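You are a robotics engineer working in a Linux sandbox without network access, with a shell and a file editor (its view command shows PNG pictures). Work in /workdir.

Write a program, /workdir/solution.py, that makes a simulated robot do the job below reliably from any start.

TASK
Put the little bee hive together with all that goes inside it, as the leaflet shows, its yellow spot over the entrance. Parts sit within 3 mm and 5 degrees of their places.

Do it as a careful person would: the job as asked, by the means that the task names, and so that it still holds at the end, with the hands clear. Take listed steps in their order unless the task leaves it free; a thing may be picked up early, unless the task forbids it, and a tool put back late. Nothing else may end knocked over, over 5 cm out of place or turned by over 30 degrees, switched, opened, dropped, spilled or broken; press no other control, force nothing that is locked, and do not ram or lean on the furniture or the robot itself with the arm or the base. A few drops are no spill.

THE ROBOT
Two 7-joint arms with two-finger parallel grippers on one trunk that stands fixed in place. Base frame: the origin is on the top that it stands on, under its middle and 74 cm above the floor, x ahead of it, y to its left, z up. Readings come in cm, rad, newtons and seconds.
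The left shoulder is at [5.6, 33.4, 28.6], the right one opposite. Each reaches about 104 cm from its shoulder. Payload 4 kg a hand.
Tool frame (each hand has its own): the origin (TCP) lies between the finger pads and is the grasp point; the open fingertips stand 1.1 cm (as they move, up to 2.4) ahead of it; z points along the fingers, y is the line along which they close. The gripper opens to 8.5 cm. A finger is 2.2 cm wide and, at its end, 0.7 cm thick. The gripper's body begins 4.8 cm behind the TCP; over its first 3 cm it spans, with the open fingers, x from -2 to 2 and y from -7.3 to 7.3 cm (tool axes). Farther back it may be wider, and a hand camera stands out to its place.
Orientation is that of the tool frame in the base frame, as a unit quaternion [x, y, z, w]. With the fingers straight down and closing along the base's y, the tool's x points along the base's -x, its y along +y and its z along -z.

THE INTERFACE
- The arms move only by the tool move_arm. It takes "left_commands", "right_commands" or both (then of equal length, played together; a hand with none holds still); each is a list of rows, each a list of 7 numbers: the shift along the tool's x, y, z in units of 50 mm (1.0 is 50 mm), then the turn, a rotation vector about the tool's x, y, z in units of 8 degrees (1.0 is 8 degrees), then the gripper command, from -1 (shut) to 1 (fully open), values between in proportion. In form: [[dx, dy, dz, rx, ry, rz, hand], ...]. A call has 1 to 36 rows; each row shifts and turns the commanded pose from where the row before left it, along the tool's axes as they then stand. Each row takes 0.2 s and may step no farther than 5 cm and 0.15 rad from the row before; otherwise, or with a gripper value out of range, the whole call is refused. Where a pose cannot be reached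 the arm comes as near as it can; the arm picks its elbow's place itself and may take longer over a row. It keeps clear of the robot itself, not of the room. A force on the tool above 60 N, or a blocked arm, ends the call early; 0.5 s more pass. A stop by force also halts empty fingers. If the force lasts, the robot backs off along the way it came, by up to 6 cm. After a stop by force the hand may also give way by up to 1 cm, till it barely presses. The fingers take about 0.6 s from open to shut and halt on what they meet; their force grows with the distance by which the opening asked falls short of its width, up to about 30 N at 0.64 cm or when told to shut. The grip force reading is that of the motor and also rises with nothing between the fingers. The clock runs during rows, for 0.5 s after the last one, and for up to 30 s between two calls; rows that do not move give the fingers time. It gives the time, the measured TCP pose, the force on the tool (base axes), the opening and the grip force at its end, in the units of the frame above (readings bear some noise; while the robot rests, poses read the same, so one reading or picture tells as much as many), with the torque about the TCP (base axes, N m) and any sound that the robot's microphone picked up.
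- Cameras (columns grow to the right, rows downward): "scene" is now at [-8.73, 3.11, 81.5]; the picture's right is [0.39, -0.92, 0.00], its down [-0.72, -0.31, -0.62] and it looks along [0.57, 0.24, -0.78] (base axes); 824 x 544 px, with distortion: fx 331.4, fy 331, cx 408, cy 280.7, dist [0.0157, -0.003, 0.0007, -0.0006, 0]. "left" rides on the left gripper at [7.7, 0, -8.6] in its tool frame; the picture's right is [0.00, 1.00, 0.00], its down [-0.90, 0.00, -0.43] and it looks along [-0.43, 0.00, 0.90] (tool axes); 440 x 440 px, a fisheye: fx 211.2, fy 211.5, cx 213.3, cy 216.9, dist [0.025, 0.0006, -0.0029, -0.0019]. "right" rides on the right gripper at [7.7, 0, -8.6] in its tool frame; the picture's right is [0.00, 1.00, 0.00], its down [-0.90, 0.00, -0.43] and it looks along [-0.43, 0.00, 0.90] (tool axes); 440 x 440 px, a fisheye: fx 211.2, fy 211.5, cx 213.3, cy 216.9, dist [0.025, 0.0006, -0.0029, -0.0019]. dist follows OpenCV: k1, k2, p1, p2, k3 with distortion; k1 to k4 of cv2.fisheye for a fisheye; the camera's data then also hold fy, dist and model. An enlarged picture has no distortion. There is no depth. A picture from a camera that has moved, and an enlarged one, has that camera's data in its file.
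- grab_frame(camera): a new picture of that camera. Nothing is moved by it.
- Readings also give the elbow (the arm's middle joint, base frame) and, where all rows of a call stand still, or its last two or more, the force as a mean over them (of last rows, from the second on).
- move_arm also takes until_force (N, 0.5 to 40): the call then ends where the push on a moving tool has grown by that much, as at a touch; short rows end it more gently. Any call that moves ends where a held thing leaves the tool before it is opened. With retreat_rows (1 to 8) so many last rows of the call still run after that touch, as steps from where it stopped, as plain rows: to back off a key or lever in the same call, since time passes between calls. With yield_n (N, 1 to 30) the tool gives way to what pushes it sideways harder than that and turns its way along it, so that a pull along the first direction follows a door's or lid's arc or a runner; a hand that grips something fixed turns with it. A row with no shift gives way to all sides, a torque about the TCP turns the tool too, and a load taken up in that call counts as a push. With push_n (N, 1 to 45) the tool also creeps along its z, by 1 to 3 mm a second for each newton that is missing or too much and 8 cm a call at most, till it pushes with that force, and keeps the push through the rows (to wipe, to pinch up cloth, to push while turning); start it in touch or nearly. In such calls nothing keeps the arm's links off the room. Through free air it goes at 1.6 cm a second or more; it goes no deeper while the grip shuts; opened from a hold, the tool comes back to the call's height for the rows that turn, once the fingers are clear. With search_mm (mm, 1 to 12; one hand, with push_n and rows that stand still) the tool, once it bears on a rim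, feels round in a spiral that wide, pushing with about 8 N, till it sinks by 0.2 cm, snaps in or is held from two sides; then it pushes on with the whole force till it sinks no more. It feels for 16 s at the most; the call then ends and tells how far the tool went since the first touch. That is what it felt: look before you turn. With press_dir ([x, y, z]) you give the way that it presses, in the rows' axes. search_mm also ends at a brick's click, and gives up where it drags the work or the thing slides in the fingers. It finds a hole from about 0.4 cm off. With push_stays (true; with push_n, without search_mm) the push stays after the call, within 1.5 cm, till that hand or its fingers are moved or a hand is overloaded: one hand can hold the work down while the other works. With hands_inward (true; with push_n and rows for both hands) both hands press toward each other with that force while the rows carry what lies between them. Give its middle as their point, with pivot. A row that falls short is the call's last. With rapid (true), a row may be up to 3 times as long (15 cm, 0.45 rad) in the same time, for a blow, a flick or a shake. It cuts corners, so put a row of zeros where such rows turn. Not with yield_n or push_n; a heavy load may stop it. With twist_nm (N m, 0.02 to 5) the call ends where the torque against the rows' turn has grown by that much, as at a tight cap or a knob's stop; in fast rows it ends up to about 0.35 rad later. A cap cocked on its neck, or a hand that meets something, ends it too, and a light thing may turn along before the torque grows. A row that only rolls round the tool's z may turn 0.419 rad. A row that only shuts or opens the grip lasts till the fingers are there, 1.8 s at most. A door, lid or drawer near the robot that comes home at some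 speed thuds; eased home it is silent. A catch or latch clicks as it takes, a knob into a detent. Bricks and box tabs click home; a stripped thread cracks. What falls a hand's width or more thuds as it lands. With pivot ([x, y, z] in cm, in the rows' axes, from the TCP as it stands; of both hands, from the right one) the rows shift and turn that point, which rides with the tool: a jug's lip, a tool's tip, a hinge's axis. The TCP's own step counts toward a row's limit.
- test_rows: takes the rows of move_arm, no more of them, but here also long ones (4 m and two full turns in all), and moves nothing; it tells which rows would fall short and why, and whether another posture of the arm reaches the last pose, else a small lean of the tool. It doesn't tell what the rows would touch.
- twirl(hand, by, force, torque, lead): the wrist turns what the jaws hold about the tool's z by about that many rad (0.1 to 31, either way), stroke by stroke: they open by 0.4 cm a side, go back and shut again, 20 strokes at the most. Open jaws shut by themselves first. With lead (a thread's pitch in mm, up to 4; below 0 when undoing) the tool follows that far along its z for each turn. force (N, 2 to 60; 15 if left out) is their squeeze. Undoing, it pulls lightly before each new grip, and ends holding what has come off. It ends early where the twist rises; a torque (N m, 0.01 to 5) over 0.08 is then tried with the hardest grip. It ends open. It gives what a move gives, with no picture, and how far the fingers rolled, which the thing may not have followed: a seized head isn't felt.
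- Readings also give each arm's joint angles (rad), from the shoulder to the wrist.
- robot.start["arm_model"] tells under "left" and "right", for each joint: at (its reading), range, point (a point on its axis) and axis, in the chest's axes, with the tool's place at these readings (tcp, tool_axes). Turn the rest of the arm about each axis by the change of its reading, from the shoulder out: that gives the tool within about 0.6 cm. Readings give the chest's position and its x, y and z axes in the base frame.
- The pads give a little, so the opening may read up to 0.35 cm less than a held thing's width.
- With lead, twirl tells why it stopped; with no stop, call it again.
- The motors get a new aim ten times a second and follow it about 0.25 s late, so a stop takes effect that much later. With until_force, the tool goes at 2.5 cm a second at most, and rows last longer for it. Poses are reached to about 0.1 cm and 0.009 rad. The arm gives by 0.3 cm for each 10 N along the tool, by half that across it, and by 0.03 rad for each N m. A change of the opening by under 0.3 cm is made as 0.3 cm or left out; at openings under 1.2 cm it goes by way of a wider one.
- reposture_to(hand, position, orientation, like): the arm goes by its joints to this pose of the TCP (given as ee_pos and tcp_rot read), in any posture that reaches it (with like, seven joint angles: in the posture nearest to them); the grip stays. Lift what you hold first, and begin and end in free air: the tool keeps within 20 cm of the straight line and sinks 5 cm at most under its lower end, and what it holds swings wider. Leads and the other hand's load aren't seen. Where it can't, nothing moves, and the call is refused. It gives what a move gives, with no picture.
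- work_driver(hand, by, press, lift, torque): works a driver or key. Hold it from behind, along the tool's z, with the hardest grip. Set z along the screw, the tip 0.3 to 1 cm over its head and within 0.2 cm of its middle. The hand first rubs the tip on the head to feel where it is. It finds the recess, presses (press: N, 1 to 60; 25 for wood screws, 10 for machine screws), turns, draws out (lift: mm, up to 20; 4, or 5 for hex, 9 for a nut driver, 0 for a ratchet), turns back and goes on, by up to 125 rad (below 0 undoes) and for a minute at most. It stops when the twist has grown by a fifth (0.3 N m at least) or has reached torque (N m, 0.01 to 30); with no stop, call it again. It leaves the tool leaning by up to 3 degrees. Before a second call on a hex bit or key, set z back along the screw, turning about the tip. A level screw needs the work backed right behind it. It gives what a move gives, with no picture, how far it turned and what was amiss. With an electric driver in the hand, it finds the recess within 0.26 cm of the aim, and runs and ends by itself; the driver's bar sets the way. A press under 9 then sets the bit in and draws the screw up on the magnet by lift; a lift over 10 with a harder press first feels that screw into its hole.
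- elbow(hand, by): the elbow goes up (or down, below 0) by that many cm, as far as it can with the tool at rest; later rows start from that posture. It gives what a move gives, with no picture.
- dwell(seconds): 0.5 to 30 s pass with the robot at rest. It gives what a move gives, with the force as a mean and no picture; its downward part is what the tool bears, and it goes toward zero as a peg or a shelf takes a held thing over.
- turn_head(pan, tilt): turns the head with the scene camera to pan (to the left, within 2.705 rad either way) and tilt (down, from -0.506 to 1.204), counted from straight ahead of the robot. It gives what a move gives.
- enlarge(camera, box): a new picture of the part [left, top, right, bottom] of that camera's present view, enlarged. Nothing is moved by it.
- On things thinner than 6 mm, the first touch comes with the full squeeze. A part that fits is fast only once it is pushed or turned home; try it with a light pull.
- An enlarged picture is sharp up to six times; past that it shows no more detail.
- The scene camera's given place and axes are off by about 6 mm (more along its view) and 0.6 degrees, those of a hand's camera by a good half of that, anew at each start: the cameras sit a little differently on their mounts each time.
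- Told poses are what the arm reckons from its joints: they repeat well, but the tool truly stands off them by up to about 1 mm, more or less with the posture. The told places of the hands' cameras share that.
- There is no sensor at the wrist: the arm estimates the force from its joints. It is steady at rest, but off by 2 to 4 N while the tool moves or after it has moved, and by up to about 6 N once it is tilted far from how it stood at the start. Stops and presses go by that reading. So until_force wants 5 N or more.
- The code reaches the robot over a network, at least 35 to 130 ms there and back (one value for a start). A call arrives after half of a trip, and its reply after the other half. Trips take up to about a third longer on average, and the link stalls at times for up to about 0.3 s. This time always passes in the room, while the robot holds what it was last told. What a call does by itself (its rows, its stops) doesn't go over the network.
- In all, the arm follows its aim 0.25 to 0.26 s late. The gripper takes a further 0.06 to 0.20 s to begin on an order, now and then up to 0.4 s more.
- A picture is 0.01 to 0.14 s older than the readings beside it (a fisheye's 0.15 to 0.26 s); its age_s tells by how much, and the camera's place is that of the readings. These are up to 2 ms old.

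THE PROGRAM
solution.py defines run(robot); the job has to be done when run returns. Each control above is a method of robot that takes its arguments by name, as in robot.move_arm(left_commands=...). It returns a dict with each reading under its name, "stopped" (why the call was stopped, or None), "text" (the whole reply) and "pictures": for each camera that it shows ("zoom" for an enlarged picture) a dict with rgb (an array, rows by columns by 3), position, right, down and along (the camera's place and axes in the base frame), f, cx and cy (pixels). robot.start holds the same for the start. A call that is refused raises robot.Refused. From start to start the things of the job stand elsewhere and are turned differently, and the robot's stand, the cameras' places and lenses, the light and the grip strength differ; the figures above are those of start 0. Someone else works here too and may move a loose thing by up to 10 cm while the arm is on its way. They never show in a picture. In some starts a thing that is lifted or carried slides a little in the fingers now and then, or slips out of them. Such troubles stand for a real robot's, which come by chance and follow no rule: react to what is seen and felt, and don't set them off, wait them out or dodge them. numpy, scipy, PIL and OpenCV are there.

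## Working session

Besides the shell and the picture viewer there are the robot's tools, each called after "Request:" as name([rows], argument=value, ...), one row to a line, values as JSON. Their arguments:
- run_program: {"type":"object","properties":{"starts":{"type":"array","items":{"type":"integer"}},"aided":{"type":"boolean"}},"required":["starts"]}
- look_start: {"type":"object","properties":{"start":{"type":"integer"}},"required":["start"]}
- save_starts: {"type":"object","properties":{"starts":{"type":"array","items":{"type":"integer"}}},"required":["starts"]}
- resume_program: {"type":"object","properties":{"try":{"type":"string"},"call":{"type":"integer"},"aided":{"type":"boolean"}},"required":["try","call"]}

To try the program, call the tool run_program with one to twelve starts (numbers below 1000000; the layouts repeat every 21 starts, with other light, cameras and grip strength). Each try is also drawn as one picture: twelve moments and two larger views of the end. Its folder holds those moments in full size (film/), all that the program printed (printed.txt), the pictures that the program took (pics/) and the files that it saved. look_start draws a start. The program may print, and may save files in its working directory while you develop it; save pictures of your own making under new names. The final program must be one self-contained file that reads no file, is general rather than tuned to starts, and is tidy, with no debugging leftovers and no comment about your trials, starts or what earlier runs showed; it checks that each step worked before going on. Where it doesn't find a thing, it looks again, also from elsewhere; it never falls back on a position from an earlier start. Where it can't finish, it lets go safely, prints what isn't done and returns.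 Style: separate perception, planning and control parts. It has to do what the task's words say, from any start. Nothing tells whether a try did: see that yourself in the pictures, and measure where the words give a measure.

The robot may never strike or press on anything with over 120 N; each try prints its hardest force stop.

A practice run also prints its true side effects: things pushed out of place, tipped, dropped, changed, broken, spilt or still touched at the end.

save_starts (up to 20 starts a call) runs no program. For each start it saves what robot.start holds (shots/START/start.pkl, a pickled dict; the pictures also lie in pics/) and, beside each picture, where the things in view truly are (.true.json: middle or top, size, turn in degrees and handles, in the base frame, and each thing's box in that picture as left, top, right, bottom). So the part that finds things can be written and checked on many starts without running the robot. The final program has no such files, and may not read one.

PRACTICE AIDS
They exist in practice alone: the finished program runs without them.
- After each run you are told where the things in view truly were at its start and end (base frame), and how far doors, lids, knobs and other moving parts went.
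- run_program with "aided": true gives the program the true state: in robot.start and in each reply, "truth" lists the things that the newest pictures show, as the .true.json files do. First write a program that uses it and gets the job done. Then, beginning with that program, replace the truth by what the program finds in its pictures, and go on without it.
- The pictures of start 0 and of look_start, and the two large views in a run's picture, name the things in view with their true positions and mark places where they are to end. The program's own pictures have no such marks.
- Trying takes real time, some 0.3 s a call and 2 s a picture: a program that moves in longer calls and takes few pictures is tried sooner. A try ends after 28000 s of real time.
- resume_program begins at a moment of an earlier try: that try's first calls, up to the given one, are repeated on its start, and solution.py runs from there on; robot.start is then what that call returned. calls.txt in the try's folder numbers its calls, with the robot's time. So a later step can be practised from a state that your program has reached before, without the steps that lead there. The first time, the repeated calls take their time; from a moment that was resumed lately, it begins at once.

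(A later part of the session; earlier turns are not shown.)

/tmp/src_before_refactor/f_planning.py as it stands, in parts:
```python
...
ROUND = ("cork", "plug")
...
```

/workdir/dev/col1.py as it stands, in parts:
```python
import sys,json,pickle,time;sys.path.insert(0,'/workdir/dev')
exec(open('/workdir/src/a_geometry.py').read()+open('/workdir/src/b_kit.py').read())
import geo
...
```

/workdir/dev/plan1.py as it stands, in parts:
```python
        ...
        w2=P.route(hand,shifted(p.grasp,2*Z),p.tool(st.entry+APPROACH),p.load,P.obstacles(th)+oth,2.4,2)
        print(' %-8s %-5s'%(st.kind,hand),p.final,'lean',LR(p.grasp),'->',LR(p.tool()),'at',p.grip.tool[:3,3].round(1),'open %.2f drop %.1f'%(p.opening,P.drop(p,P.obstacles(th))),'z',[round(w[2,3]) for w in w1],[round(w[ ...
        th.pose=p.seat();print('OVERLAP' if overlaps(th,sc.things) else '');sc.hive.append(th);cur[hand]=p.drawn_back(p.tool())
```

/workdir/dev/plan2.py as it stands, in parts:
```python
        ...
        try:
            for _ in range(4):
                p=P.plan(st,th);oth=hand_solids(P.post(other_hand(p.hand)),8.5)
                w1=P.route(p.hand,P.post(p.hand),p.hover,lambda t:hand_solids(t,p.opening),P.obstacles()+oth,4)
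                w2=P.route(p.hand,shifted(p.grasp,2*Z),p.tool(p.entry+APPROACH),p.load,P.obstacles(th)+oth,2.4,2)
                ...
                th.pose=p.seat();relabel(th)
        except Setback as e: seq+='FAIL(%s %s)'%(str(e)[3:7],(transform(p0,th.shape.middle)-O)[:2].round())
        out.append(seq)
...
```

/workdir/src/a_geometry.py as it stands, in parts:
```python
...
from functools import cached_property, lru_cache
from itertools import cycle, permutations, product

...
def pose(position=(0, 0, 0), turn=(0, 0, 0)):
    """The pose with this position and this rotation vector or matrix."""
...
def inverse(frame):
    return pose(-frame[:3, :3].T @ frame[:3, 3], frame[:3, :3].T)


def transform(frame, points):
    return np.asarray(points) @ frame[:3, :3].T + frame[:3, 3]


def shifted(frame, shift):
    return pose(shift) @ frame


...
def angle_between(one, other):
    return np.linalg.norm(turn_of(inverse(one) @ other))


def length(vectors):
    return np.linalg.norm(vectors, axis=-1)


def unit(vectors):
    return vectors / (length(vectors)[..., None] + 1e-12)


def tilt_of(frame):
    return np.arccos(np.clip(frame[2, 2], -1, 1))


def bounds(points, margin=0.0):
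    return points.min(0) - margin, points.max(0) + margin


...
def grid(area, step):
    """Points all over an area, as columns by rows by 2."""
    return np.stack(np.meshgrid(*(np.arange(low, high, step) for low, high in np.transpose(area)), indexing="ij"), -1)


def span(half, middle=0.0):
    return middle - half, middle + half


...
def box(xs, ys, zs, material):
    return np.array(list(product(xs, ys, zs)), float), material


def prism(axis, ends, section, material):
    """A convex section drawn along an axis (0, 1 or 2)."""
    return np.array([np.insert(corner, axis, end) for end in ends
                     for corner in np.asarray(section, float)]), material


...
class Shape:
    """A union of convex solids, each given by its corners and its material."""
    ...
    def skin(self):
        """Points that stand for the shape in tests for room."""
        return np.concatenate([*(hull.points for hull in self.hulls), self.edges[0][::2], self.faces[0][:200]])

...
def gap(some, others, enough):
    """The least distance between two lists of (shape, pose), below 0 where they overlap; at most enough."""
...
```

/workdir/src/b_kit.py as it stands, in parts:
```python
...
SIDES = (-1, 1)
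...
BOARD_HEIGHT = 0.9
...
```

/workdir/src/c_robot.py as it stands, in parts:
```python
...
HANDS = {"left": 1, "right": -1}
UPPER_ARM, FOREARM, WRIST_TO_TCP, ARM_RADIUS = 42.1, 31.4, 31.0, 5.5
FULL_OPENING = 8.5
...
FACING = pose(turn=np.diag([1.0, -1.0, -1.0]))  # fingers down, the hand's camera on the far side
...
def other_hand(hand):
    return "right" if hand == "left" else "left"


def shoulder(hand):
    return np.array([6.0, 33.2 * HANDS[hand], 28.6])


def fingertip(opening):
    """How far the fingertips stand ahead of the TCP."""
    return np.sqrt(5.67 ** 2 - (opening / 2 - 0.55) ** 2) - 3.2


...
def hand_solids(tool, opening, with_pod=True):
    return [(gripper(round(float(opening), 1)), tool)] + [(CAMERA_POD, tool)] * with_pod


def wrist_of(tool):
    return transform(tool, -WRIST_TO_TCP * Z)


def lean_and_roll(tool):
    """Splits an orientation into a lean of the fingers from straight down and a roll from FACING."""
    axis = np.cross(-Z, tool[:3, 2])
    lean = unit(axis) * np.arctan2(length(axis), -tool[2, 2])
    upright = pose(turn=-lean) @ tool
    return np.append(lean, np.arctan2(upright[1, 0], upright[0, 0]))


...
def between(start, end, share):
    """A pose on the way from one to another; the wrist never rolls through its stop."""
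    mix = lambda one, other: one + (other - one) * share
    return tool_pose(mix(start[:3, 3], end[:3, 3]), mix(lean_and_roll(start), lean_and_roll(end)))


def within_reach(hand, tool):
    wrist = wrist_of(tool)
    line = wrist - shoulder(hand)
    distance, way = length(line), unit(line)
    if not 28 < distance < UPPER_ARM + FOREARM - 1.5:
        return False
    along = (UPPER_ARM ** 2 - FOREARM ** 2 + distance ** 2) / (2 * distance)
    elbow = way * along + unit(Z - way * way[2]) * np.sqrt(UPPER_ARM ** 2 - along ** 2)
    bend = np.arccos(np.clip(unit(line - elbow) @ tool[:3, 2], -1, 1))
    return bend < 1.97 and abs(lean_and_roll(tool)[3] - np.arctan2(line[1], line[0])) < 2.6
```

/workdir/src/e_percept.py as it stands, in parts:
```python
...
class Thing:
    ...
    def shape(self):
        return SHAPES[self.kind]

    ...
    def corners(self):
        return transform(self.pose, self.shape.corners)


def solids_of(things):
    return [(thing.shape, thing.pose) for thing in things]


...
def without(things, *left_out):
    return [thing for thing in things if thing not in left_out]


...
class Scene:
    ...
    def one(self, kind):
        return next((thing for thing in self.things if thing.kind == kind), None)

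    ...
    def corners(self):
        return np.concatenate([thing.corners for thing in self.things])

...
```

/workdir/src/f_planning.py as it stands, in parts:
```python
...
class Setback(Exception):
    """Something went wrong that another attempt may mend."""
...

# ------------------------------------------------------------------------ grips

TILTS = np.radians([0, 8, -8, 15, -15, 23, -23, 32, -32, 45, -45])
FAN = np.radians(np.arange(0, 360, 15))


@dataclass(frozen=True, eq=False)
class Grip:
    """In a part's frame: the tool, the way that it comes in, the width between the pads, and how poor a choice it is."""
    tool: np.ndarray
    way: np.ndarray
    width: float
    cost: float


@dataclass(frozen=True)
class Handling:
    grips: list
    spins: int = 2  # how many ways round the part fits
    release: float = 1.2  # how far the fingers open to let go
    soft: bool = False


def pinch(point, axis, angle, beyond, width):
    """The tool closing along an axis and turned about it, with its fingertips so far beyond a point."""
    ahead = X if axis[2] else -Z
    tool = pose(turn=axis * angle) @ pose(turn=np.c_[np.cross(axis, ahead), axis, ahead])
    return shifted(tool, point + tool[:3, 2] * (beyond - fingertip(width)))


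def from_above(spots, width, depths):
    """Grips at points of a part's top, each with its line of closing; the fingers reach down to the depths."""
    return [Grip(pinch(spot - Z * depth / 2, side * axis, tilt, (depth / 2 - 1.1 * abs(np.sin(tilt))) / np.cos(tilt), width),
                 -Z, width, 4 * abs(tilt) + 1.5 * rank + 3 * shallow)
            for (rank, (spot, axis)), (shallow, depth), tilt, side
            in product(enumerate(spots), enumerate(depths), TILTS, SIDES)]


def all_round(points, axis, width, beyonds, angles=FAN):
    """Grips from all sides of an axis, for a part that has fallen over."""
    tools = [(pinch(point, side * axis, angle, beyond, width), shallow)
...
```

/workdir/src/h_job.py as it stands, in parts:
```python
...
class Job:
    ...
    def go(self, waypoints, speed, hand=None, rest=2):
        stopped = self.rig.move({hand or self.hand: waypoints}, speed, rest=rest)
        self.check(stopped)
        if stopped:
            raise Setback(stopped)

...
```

```bash
cd /workdir && cp src/f_planning.py /tmp/f_planning_setdown.py && cp src/h_job.py /tmp/h_job_setdown.py && python3 - <<'EOF'
s=open('src/c_robot.py').read()
s=s[:s.index("def within_reach(hand, tool):")]+'''def within_reach(hand, tool):
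    """Whether the arm gets to a pose with its elbow high and the wrist's joints well within their ranges."""
    line = wrist_of(tool) - shoulder(hand)
    distance, way = length(line), unit(line)
    if not 28 < distance < UPPER_ARM + FOREARM - 1.5:
        return False
    along = (UPPER_ARM ** 2 - FOREARM ** 2 + distance ** 2) / (2 * distance)
    forearm = unit(line - way * along - unit(Z - way * way[2]) * np.sqrt(UPPER_ARM ** 2 - along ** 2))
    x, y, z = forearm @ tool[:3, :3]
    downward = unit(tool[:3, 2] - forearm * z) @ unit(forearm * forearm[2] - Z)
    return -0.39 < z < 0.95 and downward > -0.6 and max(abs(np.arctan2(y, x)), abs(lean_and_roll(tool)[3])) < 2.7
'''
open('src/c_robot.py','w').write(s)

s=open('src/a_geometry.py').read()
s=s.replace("from itertools import cycle, permutations, product","from itertools import chain, cycle, islice, permutations, product")
open('src/a_geometry.py','w').write(s)

s=open('src/f_planning.py').read()
s=s[:s.index("# ------------------------------------------------------------------------ grips")]
s+='''# ------------------------------------------------------------------------ grips

TILTS = np.radians([0, 8, -8, 15, -15, 23, -23, 32, -32, 45, -45])
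FAN = np.radians(np.arange(0, 360, 15))
DIAMETERS = [np.array([-np.sin(angle), np.cos(angle), 0]) for angle in FAN[:12]]


@dataclass(frozen=True, eq=False)
class Grip:
    """In a part's frame: the tool, the way that it comes in, the width between the pads, and how poor a choice it is."""
    tool: np.ndarray
    way: np.ndarray
    width: float
    cost: float


@dataclass(frozen=True)
class Handling:
    grips: list  # with which the part can be put in
    pinches: list  # with which it can be taken up when it has fallen over, to be handed on
    spins: int = 2  # how many ways round it fits
    release: float = 1.2  # how far the fingers open to let go
    soft: bool = False


def pinch(point, axis, angle, beyond, width):
    """The tool closing along an axis and turned about it, with its fingertips so far beyond a point."""
    ahead = X if axis[2] else -Z
    tool = pose(turn=axis * angle) @ pose(turn=np.c_[np.cross(axis, ahead), axis, ahead])
    return shifted(tool, point + tool[:3, 2] * (beyond - fingertip(width)))


def from_above(spots, width, depths, tilts=TILTS):
    """Grips at points of a part's top, each with its line of closing; the fingers reach down to the depths."""
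    beyond = lambda depth, tilt: (depth / 2 - 1.1 * abs(np.sin(tilt))) / np.cos(tilt)
    return [Grip(pinch(spot - Z * depth / 2, side * axis, tilt, beyond(depth, tilt), width),
                 -Z, width, 4 * abs(tilt) + 1.5 * min(rank, 2) + 3 * shallow)
            for (rank, (spot, axis)), (shallow, depth), tilt, side
            in product(enumerate(spots), enumerate(depths), tilts, SIDES)]


def all_round(spots, width, beyonds, angles=FAN, cost=0.0):
    """Grips at points within a part from all sides of the line of closing; the fingers reach so far beyond them."""
    tools = [(pinch(spot, side * axis, angle, beyond, width), shallow)
             for (spot, axis), (shallow, beyond), angle, side in product(spots, enumerate(beyonds), angles, SIDES)]
    return [Grip(tool, tool[:3, 2], width, cost + 2 * shallow) for tool, shallow in tools]


def walls(x, y, z):
    return ((-x, 0, z), X), ((x, 0, z), X), ((0, -y, z), Y), ((0, y, z), Y)


def along_x(xs, z, axis):
    return [((x, 0, z), axis) for x in xs]


def along_y(ys, z, axis):
    return [((0, y, z), axis) for y in ys]


def across(z):
    return [(z * Z, axis) for axis in DIAMETERS]


FLAT = FAN[[6, 18]]
HANDLING = {
    "block": Handling(
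        from_above(along_y((0, -1.5, 1.5), 1.4, X), 1.2, (1.2, 0.9)),
        all_round(along_y((0,), 0.7, Y), 6.0, (0.3, 0)) + all_round(along_y((-2, 2), 0.7, Z), 1.4, (0.3, 0), cost=1)
        + all_round(along_y((-2, 2), 0.7, X), 1.2, (0.3, 0), cost=1), release=0.8),
    "body": Handling(
        from_above(walls(5.8, 8.9, 10), 1.2, (3.2, 2.6)), all_round(walls(5.8, 8.9, 1.5), 1.2, (1.5, 0)), spins=1),
    "excluder": Handling(
        from_above(along_x((0, -2.5, 2.5), 12.1, Y), 0.4, (2.4, 1.4)),
        all_round([spot for z in (1.2, 6, 11) for spot in along_x((-4, 4), z, Y)], 0.4, (1,))),
    "frame": Handling(
        from_above(along_x((0, -2.5, 2.5), 10.1, Y), 1.4, (1.7, 1.1, 0.6)),
        all_round([spot for z in (0.5, 4, 9.2) for spot in along_x((-4.4, 4.4), z, Y)], 1.4, (1,))
        + all_round(along_x((-4.5, 4.5), 4, X), 0.53, (-0.25,), FLAT)
        + all_round(along_x((0, -2.7, 2.7), 0.3, Z), 0.6, (-0.25,), FLAT, cost=1)
        + all_round(along_x((-2.7, 2.7), 9.35, Z), 1.5, (-0.25,), FLAT), release=0.4),
    "feeder": Handling(
        from_above(along_x((0, -2, 2), 7.5, Y), 4.2, (1.6, 0.8)),
        all_round(along_x((-3.5, 3.5), 3, Y), 4.2, (1, 0)) + all_round(along_x((-3.5, 3.5), 3.75, Z), 7.5, (1, 0), cost=1),
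        release=0.6),
    "fondant": Handling(
        from_above(along_x((0, -2, 2), 6.8, Y), 3.2, (1.9, 1.0)),
        all_round(along_x((-2.8, 2.8), 2.5, Y), 3.2, (1, 0)) + all_round(along_x((-2.8, 2.8), 3.4, Z), 6.8, (1, 0), cost=1),
        release=0.5, soft=True),
    "crown": Handling(
        from_above(walls(6.1, 9.2, 3.7), 0.6, (1.7, 1.3)), all_round(walls(6.1, 9.2, 0), 0.6, (1, 0.4)), spins=1),
    "cork": Handling(
        from_above(across(2.1), 3.2, (1.15, 0.8), TILTS[:7]), all_round(across(1.4), 3.2, (0.5, 0.3)), spins=4, release=0.8),
    "plug": Handling(
        from_above(across(3.8), 2.2, (1.1, 0.8), TILTS[:7]), all_round(across(1.0), 1.2, (0.5, 0.25)), spins=4, release=0.8),
    "roof": Handling(
        from_above(along_y((0,), 7.2, X), 1.76, (1.8, 1.3)), all_round(walls(6.9, 10, 1.5), 0.6, (1.5, 0))),
}

# ------------------------------------------------------------------------ plans

HOVER, STAGE = 2.5, 9.0  # fingertips off a part, and off one that the other hand holds
LIFT, APPROACH = 4.0, 2.5  # a part off its place, and over its entry
MEETING_POINTS = list(product((48, 55), (-10, 0, 10), (24, 30, 36)))
MEETING_TURNS = Rotation.random(2000, 0).as_matrix()

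# The table, and the room on the robot's side of the board in which the leaflet stands; in the board's frame.
KEEP_OUT = Shape([box(span(45), span(70), (-3, 0), "table"),
                  prism(1, (-24, 45), [(-15.5, 0), (-32, 27.5), (-45, 27.5), (-45, 0)], "leaflet")])


def miss_of(thing, seat):
    """How a part stands off a pose: the shift of its middle, its tilt and its turn."""
    local = inverse(seat) @ thing.pose
    turn = 0.0 if thing.kind in ROUND else np.arctan2(local[1, 0], local[0, 0])
    period = 2 * np.pi / HANDLING[thing.kind].spins
    return (transform(local, thing.shape.middle) - thing.shape.middle, tilt_of(local),
            abs((turn + period / 2) % period - period / 2))


def seated(thing, seat, slack=1.0):
    shift, tilt, turn = miss_of(thing, seat)
    return max(length(shift[:2]) / 0.26, abs(shift[2]) / 0.2, tilt / 0.065, turn / 0.065) < slack


def strain(hand, tool):
    """How awkward a pose is for the arm."""
    angles = lean_and_roll(tool)
    return max(length(wrist_of(tool) - shoulder(hand)) - 66, 0) / 3 + 0.1 * angles[3] ** 2 + length(angles[:3]) ** 2


def cheapest_first(options):
    return [option for _, option in sorted(options, key=lambda each: each[0])]


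def station(point, roll, height):
    """A pose from which a hand's camera looks down on a point."""
    return pose((point[0] - (1 if roll else 5), point[1], height), -0.21 * Y) @ pose(turn=roll * Z) @ FACING


def route(hand, start, end, load, obstacles, room, rise=0.0):
    """Waypoints straight up, across and straight down: the lowest way that leaves room, or None."""
    raised = lambda tool, height: shifted(tool, Z * max(height - tool[2, 3], 0))
    first = start[2, 3] + rise
    for margin, height in product((room, room / 2, room / 5), min(first, end[2, 3]) + np.arange(0, 29, 1.5)):
        up, over = raised(start, max(height, first)), raised(end, height)
        count = 3 + int(length(over[:3, 3] - up[:3, 3]) / 2.5 + 8 * angle_between(up, over))
        way = [between(up, over, share) for share in np.linspace(0, 1, count)]
        if all(within_reach(hand, tool) for tool in way[int(height <= start[2, 3]):]) \\
                and all(gap(load(tool), obstacles, margin + 0.1) >= margin for tool in way[1:]):
            return [up, over, end]
    return None


@dataclass(eq=False)
class Plan:
    """How one hand takes a part to a place: to its seat, or to where the other hand takes it over."""
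    thing: Thing
    hand: str
    grip: Grip
    base: Thing
    place: np.ndarray = None  # in the base's frame
    entry: float = 0.0
    press: float = 0.0
    opening: float = FULL_OPENING
    taker: "Plan" = None

    @property
    def grasp(self):
        return self.thing.pose @ self.grip.tool

    @property
    def released(self):
        """The opening with which the fingers let go."""
        return np.clip(self.grip.width + HANDLING[self.thing.kind].release, 1.6, FULL_OPENING)

    def drawn_back(self, tool, room=HOVER):
        """The tool, drawn back from where it grips until the fingertips are so far off the part."""
        way, tips = self.grip.way, [(side * 1.1, 0, fingertip(self.grip.width)) for side in SIDES]
        depth = (transform(self.grip.tool, tips) @ way).max() - (self.thing.shape.corners @ way).min()
        return tool @ pose(-self.grip.tool[:3, :3].T @ way * (depth + room))

    def clear(self, tool, opening, obstacles, margin):
        """Whether the hand has room at a grip and on its way in or out."""
        back = self.drawn_back(tool)
        return all(gap(hand_solids(tool + (back - tool) * share, opening), obstacles, margin + 0.1) > margin
                   for share in (0, 0.3, 0.6, 1))

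    def seat(self, height=0.0):
        return shifted(self.base.pose @ self.place, Z * height)

    def tool(self, height=0.0):
        return self.seat(height) @ self.grip.tool

    def load(self, tool):
        return [*hand_solids(tool, self.grip.width), (self.thing.shape, tool @ inverse(self.grip.tool))]


class Planner:
    """Chooses grips, places and where to look from."""

    def __init__(self, scene):
        self.scene = scene
        self.tried = []  # a grip that has been used on the present part is a second choice

    def obstacles(self, *left_out):
        return [*solids_of(without(self.scene.things, *left_out)), (KEEP_OUT, self.scene.one("board").pose)]

    def around(self, plan):
        """What the hand and its load have to keep clear of."""
        return self.obstacles(plan.thing) + hand_solids(self.post(other_hand(plan.hand)), FULL_OPENING)

    def next_part(self, step):
        """Of the loose parts for a step, the one nearest to the hive."""
        self.tried = []
        return min((thing for thing in self.scene.loose if thing.kind == step.kind),
                   key=lambda thing: length(thing.middle - self.scene.hive[0].middle))

    def seat(self, step):
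        return self.scene.one(step.base).pose @ pose(step.seat)

    def plan(self, step, thing):
        """The best plan for a part as it lies: with one hand if that can be done, else with two."""
        for plan in chain(self.direct(step, thing), self.relays(step, thing)):
            self.tried.append(plan.grip)
            return plan
        raise Setback("no hand can take the part as it lies")

    def grasps(self, thing, grips):
        """The hands and grips with which a part is within reach, each with its cost."""
        aside = thing.middle[1] - self.scene.hive[0].middle[1]
        for (hand, side), grip in product(HANDS.items(), grips):
            tool = thing.pose @ grip.tool
            if tool[2, 2] < -0.2 and within_reach(hand, tool) and within_reach(hand, shifted(tool, Z * (LIFT + 2))):
                yield grip.cost + strain(hand, tool) + max(-aside * side - 8, 0) / 3 + self.tried.count(grip), hand, grip

    def finishes(self, step, thing, hand, grip):
        """The plans in which a hand with this grip reaches the seat, each with its cost."""
        spins = HANDLING[step.kind].spins
        for spin in np.arange(spins) * 2 * np.pi / spins:
            plan = Plan(thing, hand, grip, self.scene.one(step.base), pose(step.seat, Z * spin), step.entry, step.press)
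            if within_reach(hand, plan.tool()) and within_reach(hand, plan.tool(step.entry + 2 * APPROACH)):
                yield strain(hand, plan.tool()), plan

    def direct(self, step, thing):
        for plan in cheapest_first((cost + more + 0.5 * angle_between(plan.grasp, plan.tool()), plan)
                                   for cost, hand, grip in self.grasps(thing, HANDLING[step.kind].grips)
                                   for more, plan in self.finishes(step, thing, hand, grip)):
            if self.open_for(plan, self.around(plan), 0.04) and self.drop(plan) is not None \\
                    and self.can_carry(plan, plan.grasp, plan.tool(plan.entry + APPROACH), LIFT):
                yield plan

    def relays(self, step, thing):
        handling = HANDLING[step.kind]
        givers = cheapest_first((cost, Plan(thing, hand, grip, self.scene.one("board")))
                                for cost, hand, grip in self.grasps(thing, handling.pinches + handling.grips))
        for giver in islice((plan for plan in givers if self.open_for(plan, self.around(plan), 0.04)), 16):
            for giver.taker in islice(self.takers(step, giver, giver.grasp), 3):
                if self.meet(giver, giver.taker):
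                    yield giver

    def takers(self, step, giver, tool):
        """The plans in which the other hand takes a part from one that holds it with its tool at a pose."""
        holding = hand_solids(tool, giver.grip.width)
        for plan in cheapest_first((grip.cost + cost, plan) for grip in HANDLING[step.kind].grips
                                   for cost, plan in self.finishes(step, giver.thing, other_hand(giver.hand), grip)):
            if giver.clear(tool, giver.released, hand_solids(plan.grasp, plan.grip.width), 0.35) \\
                    and self.open_for(plan, holding, 0.35) and self.drop(plan) is not None:
                yield plan

    def meet(self, giver, taker):
        """Gives the giver a place in the air at which both hands have room. False if there is none."""
        options, turns = [], MEETING_TURNS
        for plan in (giver, taker):
            ways = turns @ plan.grip.tool[:3, 2]
            turns = turns[(ways[:, 2] < 0.1) & (ways[:, 1] * HANDS[plan.hand] < -0.3)]
        for turn, point in product(turns, MEETING_POINTS):
            frame = pose(point - turn @ giver.thing.shape.middle, turn)
            tools = [(plan, frame @ plan.grip.tool) for plan in (giver, taker)]
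            if all(within_reach(plan.hand, tool) and within_reach(plan.hand, plan.drawn_back(tool, STAGE))
                   for plan, tool in tools):
                options.append((sum(strain(plan.hand, tool) for plan, tool in tools) + point[2] / 20, frame))
        roomy = (frame for frame in cheapest_first(options) if all(
            gap(plan.load(frame @ plan.grip.tool), self.around(giver) if plan is giver else self.obstacles(plan.thing), 4) == 4
            for plan in (giver, taker)))
        for frame in islice(roomy, 4):
            giver.place, took = inverse(giver.base.pose) @ frame, frame @ taker.grip.tool
            held = self.obstacles(giver.thing) + giver.load(giver.tool())
            if self.can_carry(giver, giver.grasp, giver.tool(), LIFT) \\
                    and self.can_carry(taker, took, taker.tool(taker.entry + APPROACH), 0) \\
                    and route(taker.hand, self.post(taker.hand), taker.drawn_back(took, STAGE),
                              lambda tool: hand_solids(tool, taker.opening), held, 4.0):
                return True
        return False

    def can_carry(self, plan, start, end, rise):
        return route(plan.hand, start, end, plan.load, self.around(plan), 2.4, rise) is not None

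    @staticmethod
    def open_for(plan, obstacles, margin):
        """Gives a plan the widest opening that has room on the way in. False if there is none."""
        fits = lambda room: plan.clear(plan.grasp, plan.grip.width + room, obstacles, margin)
        if not (fits(0.35) and plan.clear(plan.grasp, plan.grip.width + 0.35, solids_of([plan.thing]), 0.04)):
            return False
        plan.opening = plan.grip.width + next((room for room in (2.0, 1.4, 0.9, 0.6) if fits(room) and fits(1.3 * room)
                                               and plan.grip.width + room <= FULL_OPENING), 0.35)
        return True

    def drop(self, plan):
        """How far above its seat a part has to be let go for the fingers to stay clear; None if too far."""
        obstacles, most = self.obstacles(plan.thing), 0.0 if plan.press else 0.4 * plan.entry
        clear = lambda height: all(gap(hand_solids(plan.tool(height), opening), obstacles, 0.2) > 0.06
                                   for opening in (plan.released, plan.grip.width))
        return next(height for height in (*np.arange(0, most, 0.1), most) if clear(height)) if clear(most) else None

    def resting_place(self, plan):
        """The tool's pose with which a held part stands on the roomiest spot of the board that the hand reaches."""
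        board = self.scene.one("board")
        spots = grid(bounds(board.shape.corners[:, :2], -7), 2.0).reshape(-1, 2)
        spots = transform(board.pose, np.c_[spots, np.full(len(spots), BOARD_HEIGHT)])
        taken = np.concatenate([transform(thing.pose, [*thing.shape.skin[::3], thing.shape.middle])
                                for thing in without(self.scene.things, board, plan.thing)])
        rooms = length((spots[:, None] - taken)[..., :2]).min(1)
        tools = (pose(spot, plan.seat()[:3, :3]) @ plan.grip.tool for spot in spots[np.argsort(-rooms)])
        return next(tool for tool in tools if within_reach(plan.hand, shifted(tool, Z * 12)))

    def post(self, hand):
        """Where an idle hand watches the hive from."""
        side, middle = HANDS[hand], self.scene.hive[0].middle
        return pose((middle[0] - 6, middle[1] + 28.5 * side, 34), -0.26 * Y) @ pose(turn=-0.96 * side * X) @ FACING

    def lookout(self, hand, point, roll):
        """The pose nearest over a point from which a hand can look down on it."""
        height = self.scene.corners[:, 2].max() + 10
        poses = (station(point + (shoulder(hand) - point) * share, roll, height) for share in np.arange(0, 0.6, 0.04))
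        return next((tool for tool in poses if within_reach(hand, tool)), self.post(hand))
'''
open('src/f_planning.py','w').write(s)

s=open('dev/plan1.py').read()
s=s.replace('P.route(','route(').replace('p.hover','p.drawn_back(p.grasp)').replace('p.final','p.taker is None').replace('P.drop(p,P.obstacles(th))','P.drop(p)')
open('dev/plan1.py','w').write(s)
s=open('dev/plan2.py').read()
a=s.index("            for _ in range(4):");b=s.index("        except Setback")
s=s[:a]+'''            p=P.plan(st,th);le=lambda t:round(np.degrees(length(lean_and_roll(t)[:3])))
            seq='%s%d>%d'%(p.hand[0],le(p.grasp),le(p.tool()))
            if p.taker: seq+=',%d>%d'%(le(p.seat()@p.taker.grip.tool),le(p.taker.tool()))
            if not route(p.hand,P.post(p.hand),p.drawn_back(p.grasp),lambda t:hand_solids(t,p.opening),P.around(p)+solids_of([th]),4): seq+='NOWAY'
'''+s[b:]
open('dev/plan2.py','w').write(s)
EOF
OMP_NUM_THREADS=1 python3 dev/plan1.py | head -14
(OMP_NUM_THREADS=1 timeout 500 python3 dev/plan2.py 0 6 block body excluder frame feeder > /tmp/a.txt 2>&1 &  OMP_NUM_THREADS=1 timeout 500 python3 dev/plan2.py 0 6 fondant crown cork plug roof > /tmp/b.txt 2>&1; wait); cat /tmp/a.txt /tmp/b.txt
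```

```text
(63, 13, 0)
 block    left  True lean [-15.  -0. -90.] -> [-15.  -0. -90.] at [0.  0.6 2.9] open 3.20 drop 0.0 z [34, 10, 7] [9, 9, 9] wr 71 t 0.3 0.2 
 body     right True lean [  0.  -0. -90.] -> [  0.  -0. -90.] at [-5.8  0.   9.3] open 3.20 drop 0.0 z [34, 17, 16] [17, 17, 16] wr 68 t 0.2 0.1 
 excluder right True lean [  0. -23.   0.] -> [  0. -23.   0.] at [-0.6  0.  12.4] open 2.40 drop 0.0 z [21, 21, 18] [29, 29, 28] wr 69 t 0.2 0.1 
 frame    right True lean [  0. -15.   0.] -> [  0. -15.   0.] at [-0.5  0.  11.1] open 3.40 drop 1.6 z [22, 22, 16] [28, 28, 27] wr 70 t 0.2 0.1 
 frame    right True lean [ 0. -8.  0.] -> [ 0. -8.  0.] at [-0.2  0.  11. ] open 3.40 drop 1.1 z [22, 22, 16] [28, 28, 27] wr 71 t 0.2 0.2 
 frame    right True lean [ 0. -8.  0.] -> [ 0. -8.  0.] at [-0.2  0.  11. ] open 3.40 drop 1.1 z [22, 22, 16] [28, 28, 27] wr 69 t 0.2 0.2 
 frame    right True lean [ 0. -8.  0.] -> [ 0. -8.  0.] at [-0.2  0.  11. ] open 3.40 drop 1.1 z [22, 22, 16] [28, 28, 27] wr 68 t 0.2 0.2 
 feeder   left  True lean [ 0. -0.  0.] -> [ 0. -0.  0.] at [0.  0.  8.2] open 6.20 drop 1.5 z [34, 15, 13] [25, 25, 25] wr 72 t 0.2 0.1 
 fondant  right True lean [  0. -23.   0.] -> [  0. -23.   0.] at [-0.7  0.   7.5] open 5.20 drop 2.4 z [34, 16, 13] [24, 24, 24] wr 69 t 0.2 0.2 
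 crown    left  True lean [  0.  -0. -90.] -> [  0.  -0. -90.] at [-6.1  0.   4.5] open 2.60 drop 0.0 z [34, 13, 10] [21, 21, 21] wr 66 t 0.2 0.2 
 cork     left  True lean [ 0. -8.  0.] -> [ 0. -8.  0.] at [-0.3  0.   3.5] open 4.60 drop 0.0 z [25, 25, 8] [23, 23, 21] wr 70 t 0.4 0.2 
 plug     left  True lean [ 0. -8.  0.] -> [ 0. -8.  0.] at [-0.3  0.   5.3] open 4.20 drop 0.0 z [25, 25, 10] [25, 25, 23] wr 71 t 0.4 0.2 
 roof     left  True lean [  0.  -0. -90.] -> [  0.  -0. -90.] at [0.  0.  7.9] open 3.76 drop 0.0 z [25, 25, 13] [28, 28, 28] wr 63 t 0.2 0.2 
0 block lie 0 3s l0>0 FAIL(hand [  2. -14.]) l0>0 l8>8 l0>0 l15>15
0 block lie 1 6s l15>32,48>0 l15>32,48>0 l0>43,48>15 l0>43,48>15 l15>32,48>0 l15>66,31>8
0 block lie 3 4s l45>45 l45>45 l15>61,53>8 l45>45 l0>55,35>0 l0>55,43>8
0 block lie 5 4s l15>74,90>32 l0>92,88>0 l15>81,82>8 l15>79,81>8 l15>83,83>0 l0>92,83>8
1 body lie 0 2s r0>0 r0>0 r0>0 r0>0 r0>0 r0>0
1 body lie 1 4s r45>60,76>0NOWAY r45>58,77>0 r60>82,69>0 FAIL(hand [ -7. -25.]) FAIL(hand [-14. -23.]) FAIL(hand [-11. -22.])
1 body lie 3 56s FAIL(hand [-14. -26.]) l67>22,29>32 l45>26,29>32NOWAY r67>23 FAIL(hand [ -6. -28.]) FAIL(hand [ -9. -27.])
1 body lie 5 4s r0>89,91>0 r0>87,93>0 r0>87,93>0 r0>89,91>0 r0>86,94>0 r0>87,93>0
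2 excluder lie 0 1s r23>23 r15>15 r23>23 r23>23 r15>15 r23>23
2 excluder lie 1 3s r0>45,46>0 FAIL(hand [ -5. -12.]) r15>54,52>0 r15>41,34>0 FAIL(hand [ -7. -11.]) r0>45,46>0
2 excluder lie 3 1s ? ? ? FAIL(hand [ -5. -21.]) ? ?
2 excluder lie 5 4s r0>91,89>0 r0>86,94>0 r15>93,73>0 r0>95,85>0 l0>84,81>15 r0>95,85>0
3 frame lie 0 1s r15>15 r8>8 r15>15 r15>15 r8>8 r15>15
3 frame lie 1 3s r6>45,46>0 r6>45,46>0 r39>45 r6>45,46>0 r9>41,34>0 r6>45,46>0
3 frame lie 3 4s r0>50,40>0 r0>34,56>0 r0>50,40>0 r0>50,40>0 r0>42,50>23 r0>39,51>0
3 frame lie 5 5s r0>91,89>0 r0>89,91>0 l15>87,93>15 r0>91,89>0 r0>89,91>0 r0>84,96>0
6 frame lie 0 2s r0>0 r0>0 r0>0 r0>0 r0>0 r0>0
6 frame lie 1 18s r6>45,46>0 r6>45,46>0 r6>45,46>0 r6>45,46>0 r61>23 r6>45,46>0
6 frame lie 3 3s r0>50,40>0 r0>49,46>23 r0>39,51>0 r0>39,51>0 r0>49,46>23 r0>42,50>23
6 frame lie 5 4s r15>83,83>0 r0>90,90>0 r0>95,85>0 r0>90,90>0 r0>91,89>0 r0>84,96>0
7 feeder lie 0 1s l0>0 l0>0 l0>0 l0>0 l0>0 l0>0
7 feeder lie 1 2s l8>29,23>23 l60>23 l75>8 l16>39,31>23 l68>15 l7>34,33>23
7 feeder lie 3 3s FAIL(hand [ 6. 18.]) l0>46,49>32 l0>39,52>32 l15>41,63>23 l0>37,57>32 l0>39,52>32
7 feeder lie 5 4s l0>73,84>23 l0>70,95>15 l0>74,85>23 l0>74,85>23 l0>75,91>15 l0>74,85>23
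8 fondant lie 0 2s l15>15 r15>15 l0>0 r23>23 l0>0 l8>8
8 fondant lie 1 13s l15>29,23>23 r58>32 l0>29,39>23 r30>58,64>0 l67>23NOWAY l15>28,55>23
8 fondant lie 3 5s l15>30,54>23 l15>41,69>15 l0>37,60>23 r15>48,46>15 l15>45,45>15 l15>31,65>23
9 crown lie 0 2s l8>8 l0>0 l0>0 l0>0 l0>0 l0>0
9 crown lie 1 23s l30>58,67>0 FAIL(hand [12. 32.]) l30>54,66>8 l30>58,67>0 FAIL(hand [ 4. 23.]) l67>23
9 crown lie 3 3s l75>15 l30>53,67>0 l75>15 l75>15 FAIL(hand [ 3. 30.]) l45>45
9 crown lie 5 6s l0>90,90>0 l0>92,88>0 l0>83,89>8 l0>87,93>0 l0>87,93>0 l0>85,92>8
10 cork lie 0 4s l0>0 l0>0 l0>0 l8>8 l0>0 l0>0
10 cork lie 1 9s l15>54,38>15 l15>39,53>8NOWAY FAIL(hand [8. 4.]) l15>39,51>15 l0>46,45>8 FAIL(hand [14.  7.])
10 cork lie 5 7s l0>80,85>15 l0>85,82>15 l0>85,75>23 l0>80,77>23 l0>85,82>15 l0>85,75>23
11 plug lie 0 4s l0>0 l0>0 l0>0 l8>8 l0>0 l0>0
11 plug lie 1 7s l15>37,46>8 l4>41,46>8 FAIL(hand [10.  2.]) l4>42,42>8 l11>46,48>0 l4>41,46>8
11 plug lie 5 7s l0>84,88>8 l15>81,84>0 l0>84,88>8 l15>81,92>8 l0>87,93>0 l0>84,88>8
12 roof lie 0 1s l0>0 l0>0 l0>0 l0>0 l0>0 l0>0
12 roof lie 1 14s FAIL(hand [-14.  25.]) FAIL(hand [-12.  30.]) l45>44,90>15 l60>57,90>15 FAIL(hand [-9. 25.]) FAIL(hand [-10.  23.])
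12 roof lie 3 5s FAIL(hand [-8. 25.]) l45>68,75>8NOWAY l58>32 FAIL(hand [-5. 21.]) l45>68,75>8 l60>72,95>15
12 roof lie 5 5s l0>86,81>15 l0>90,86>8 l0>86,81>15 l0>87,79>15 l0>92,83>8 l0>87,79>15
```

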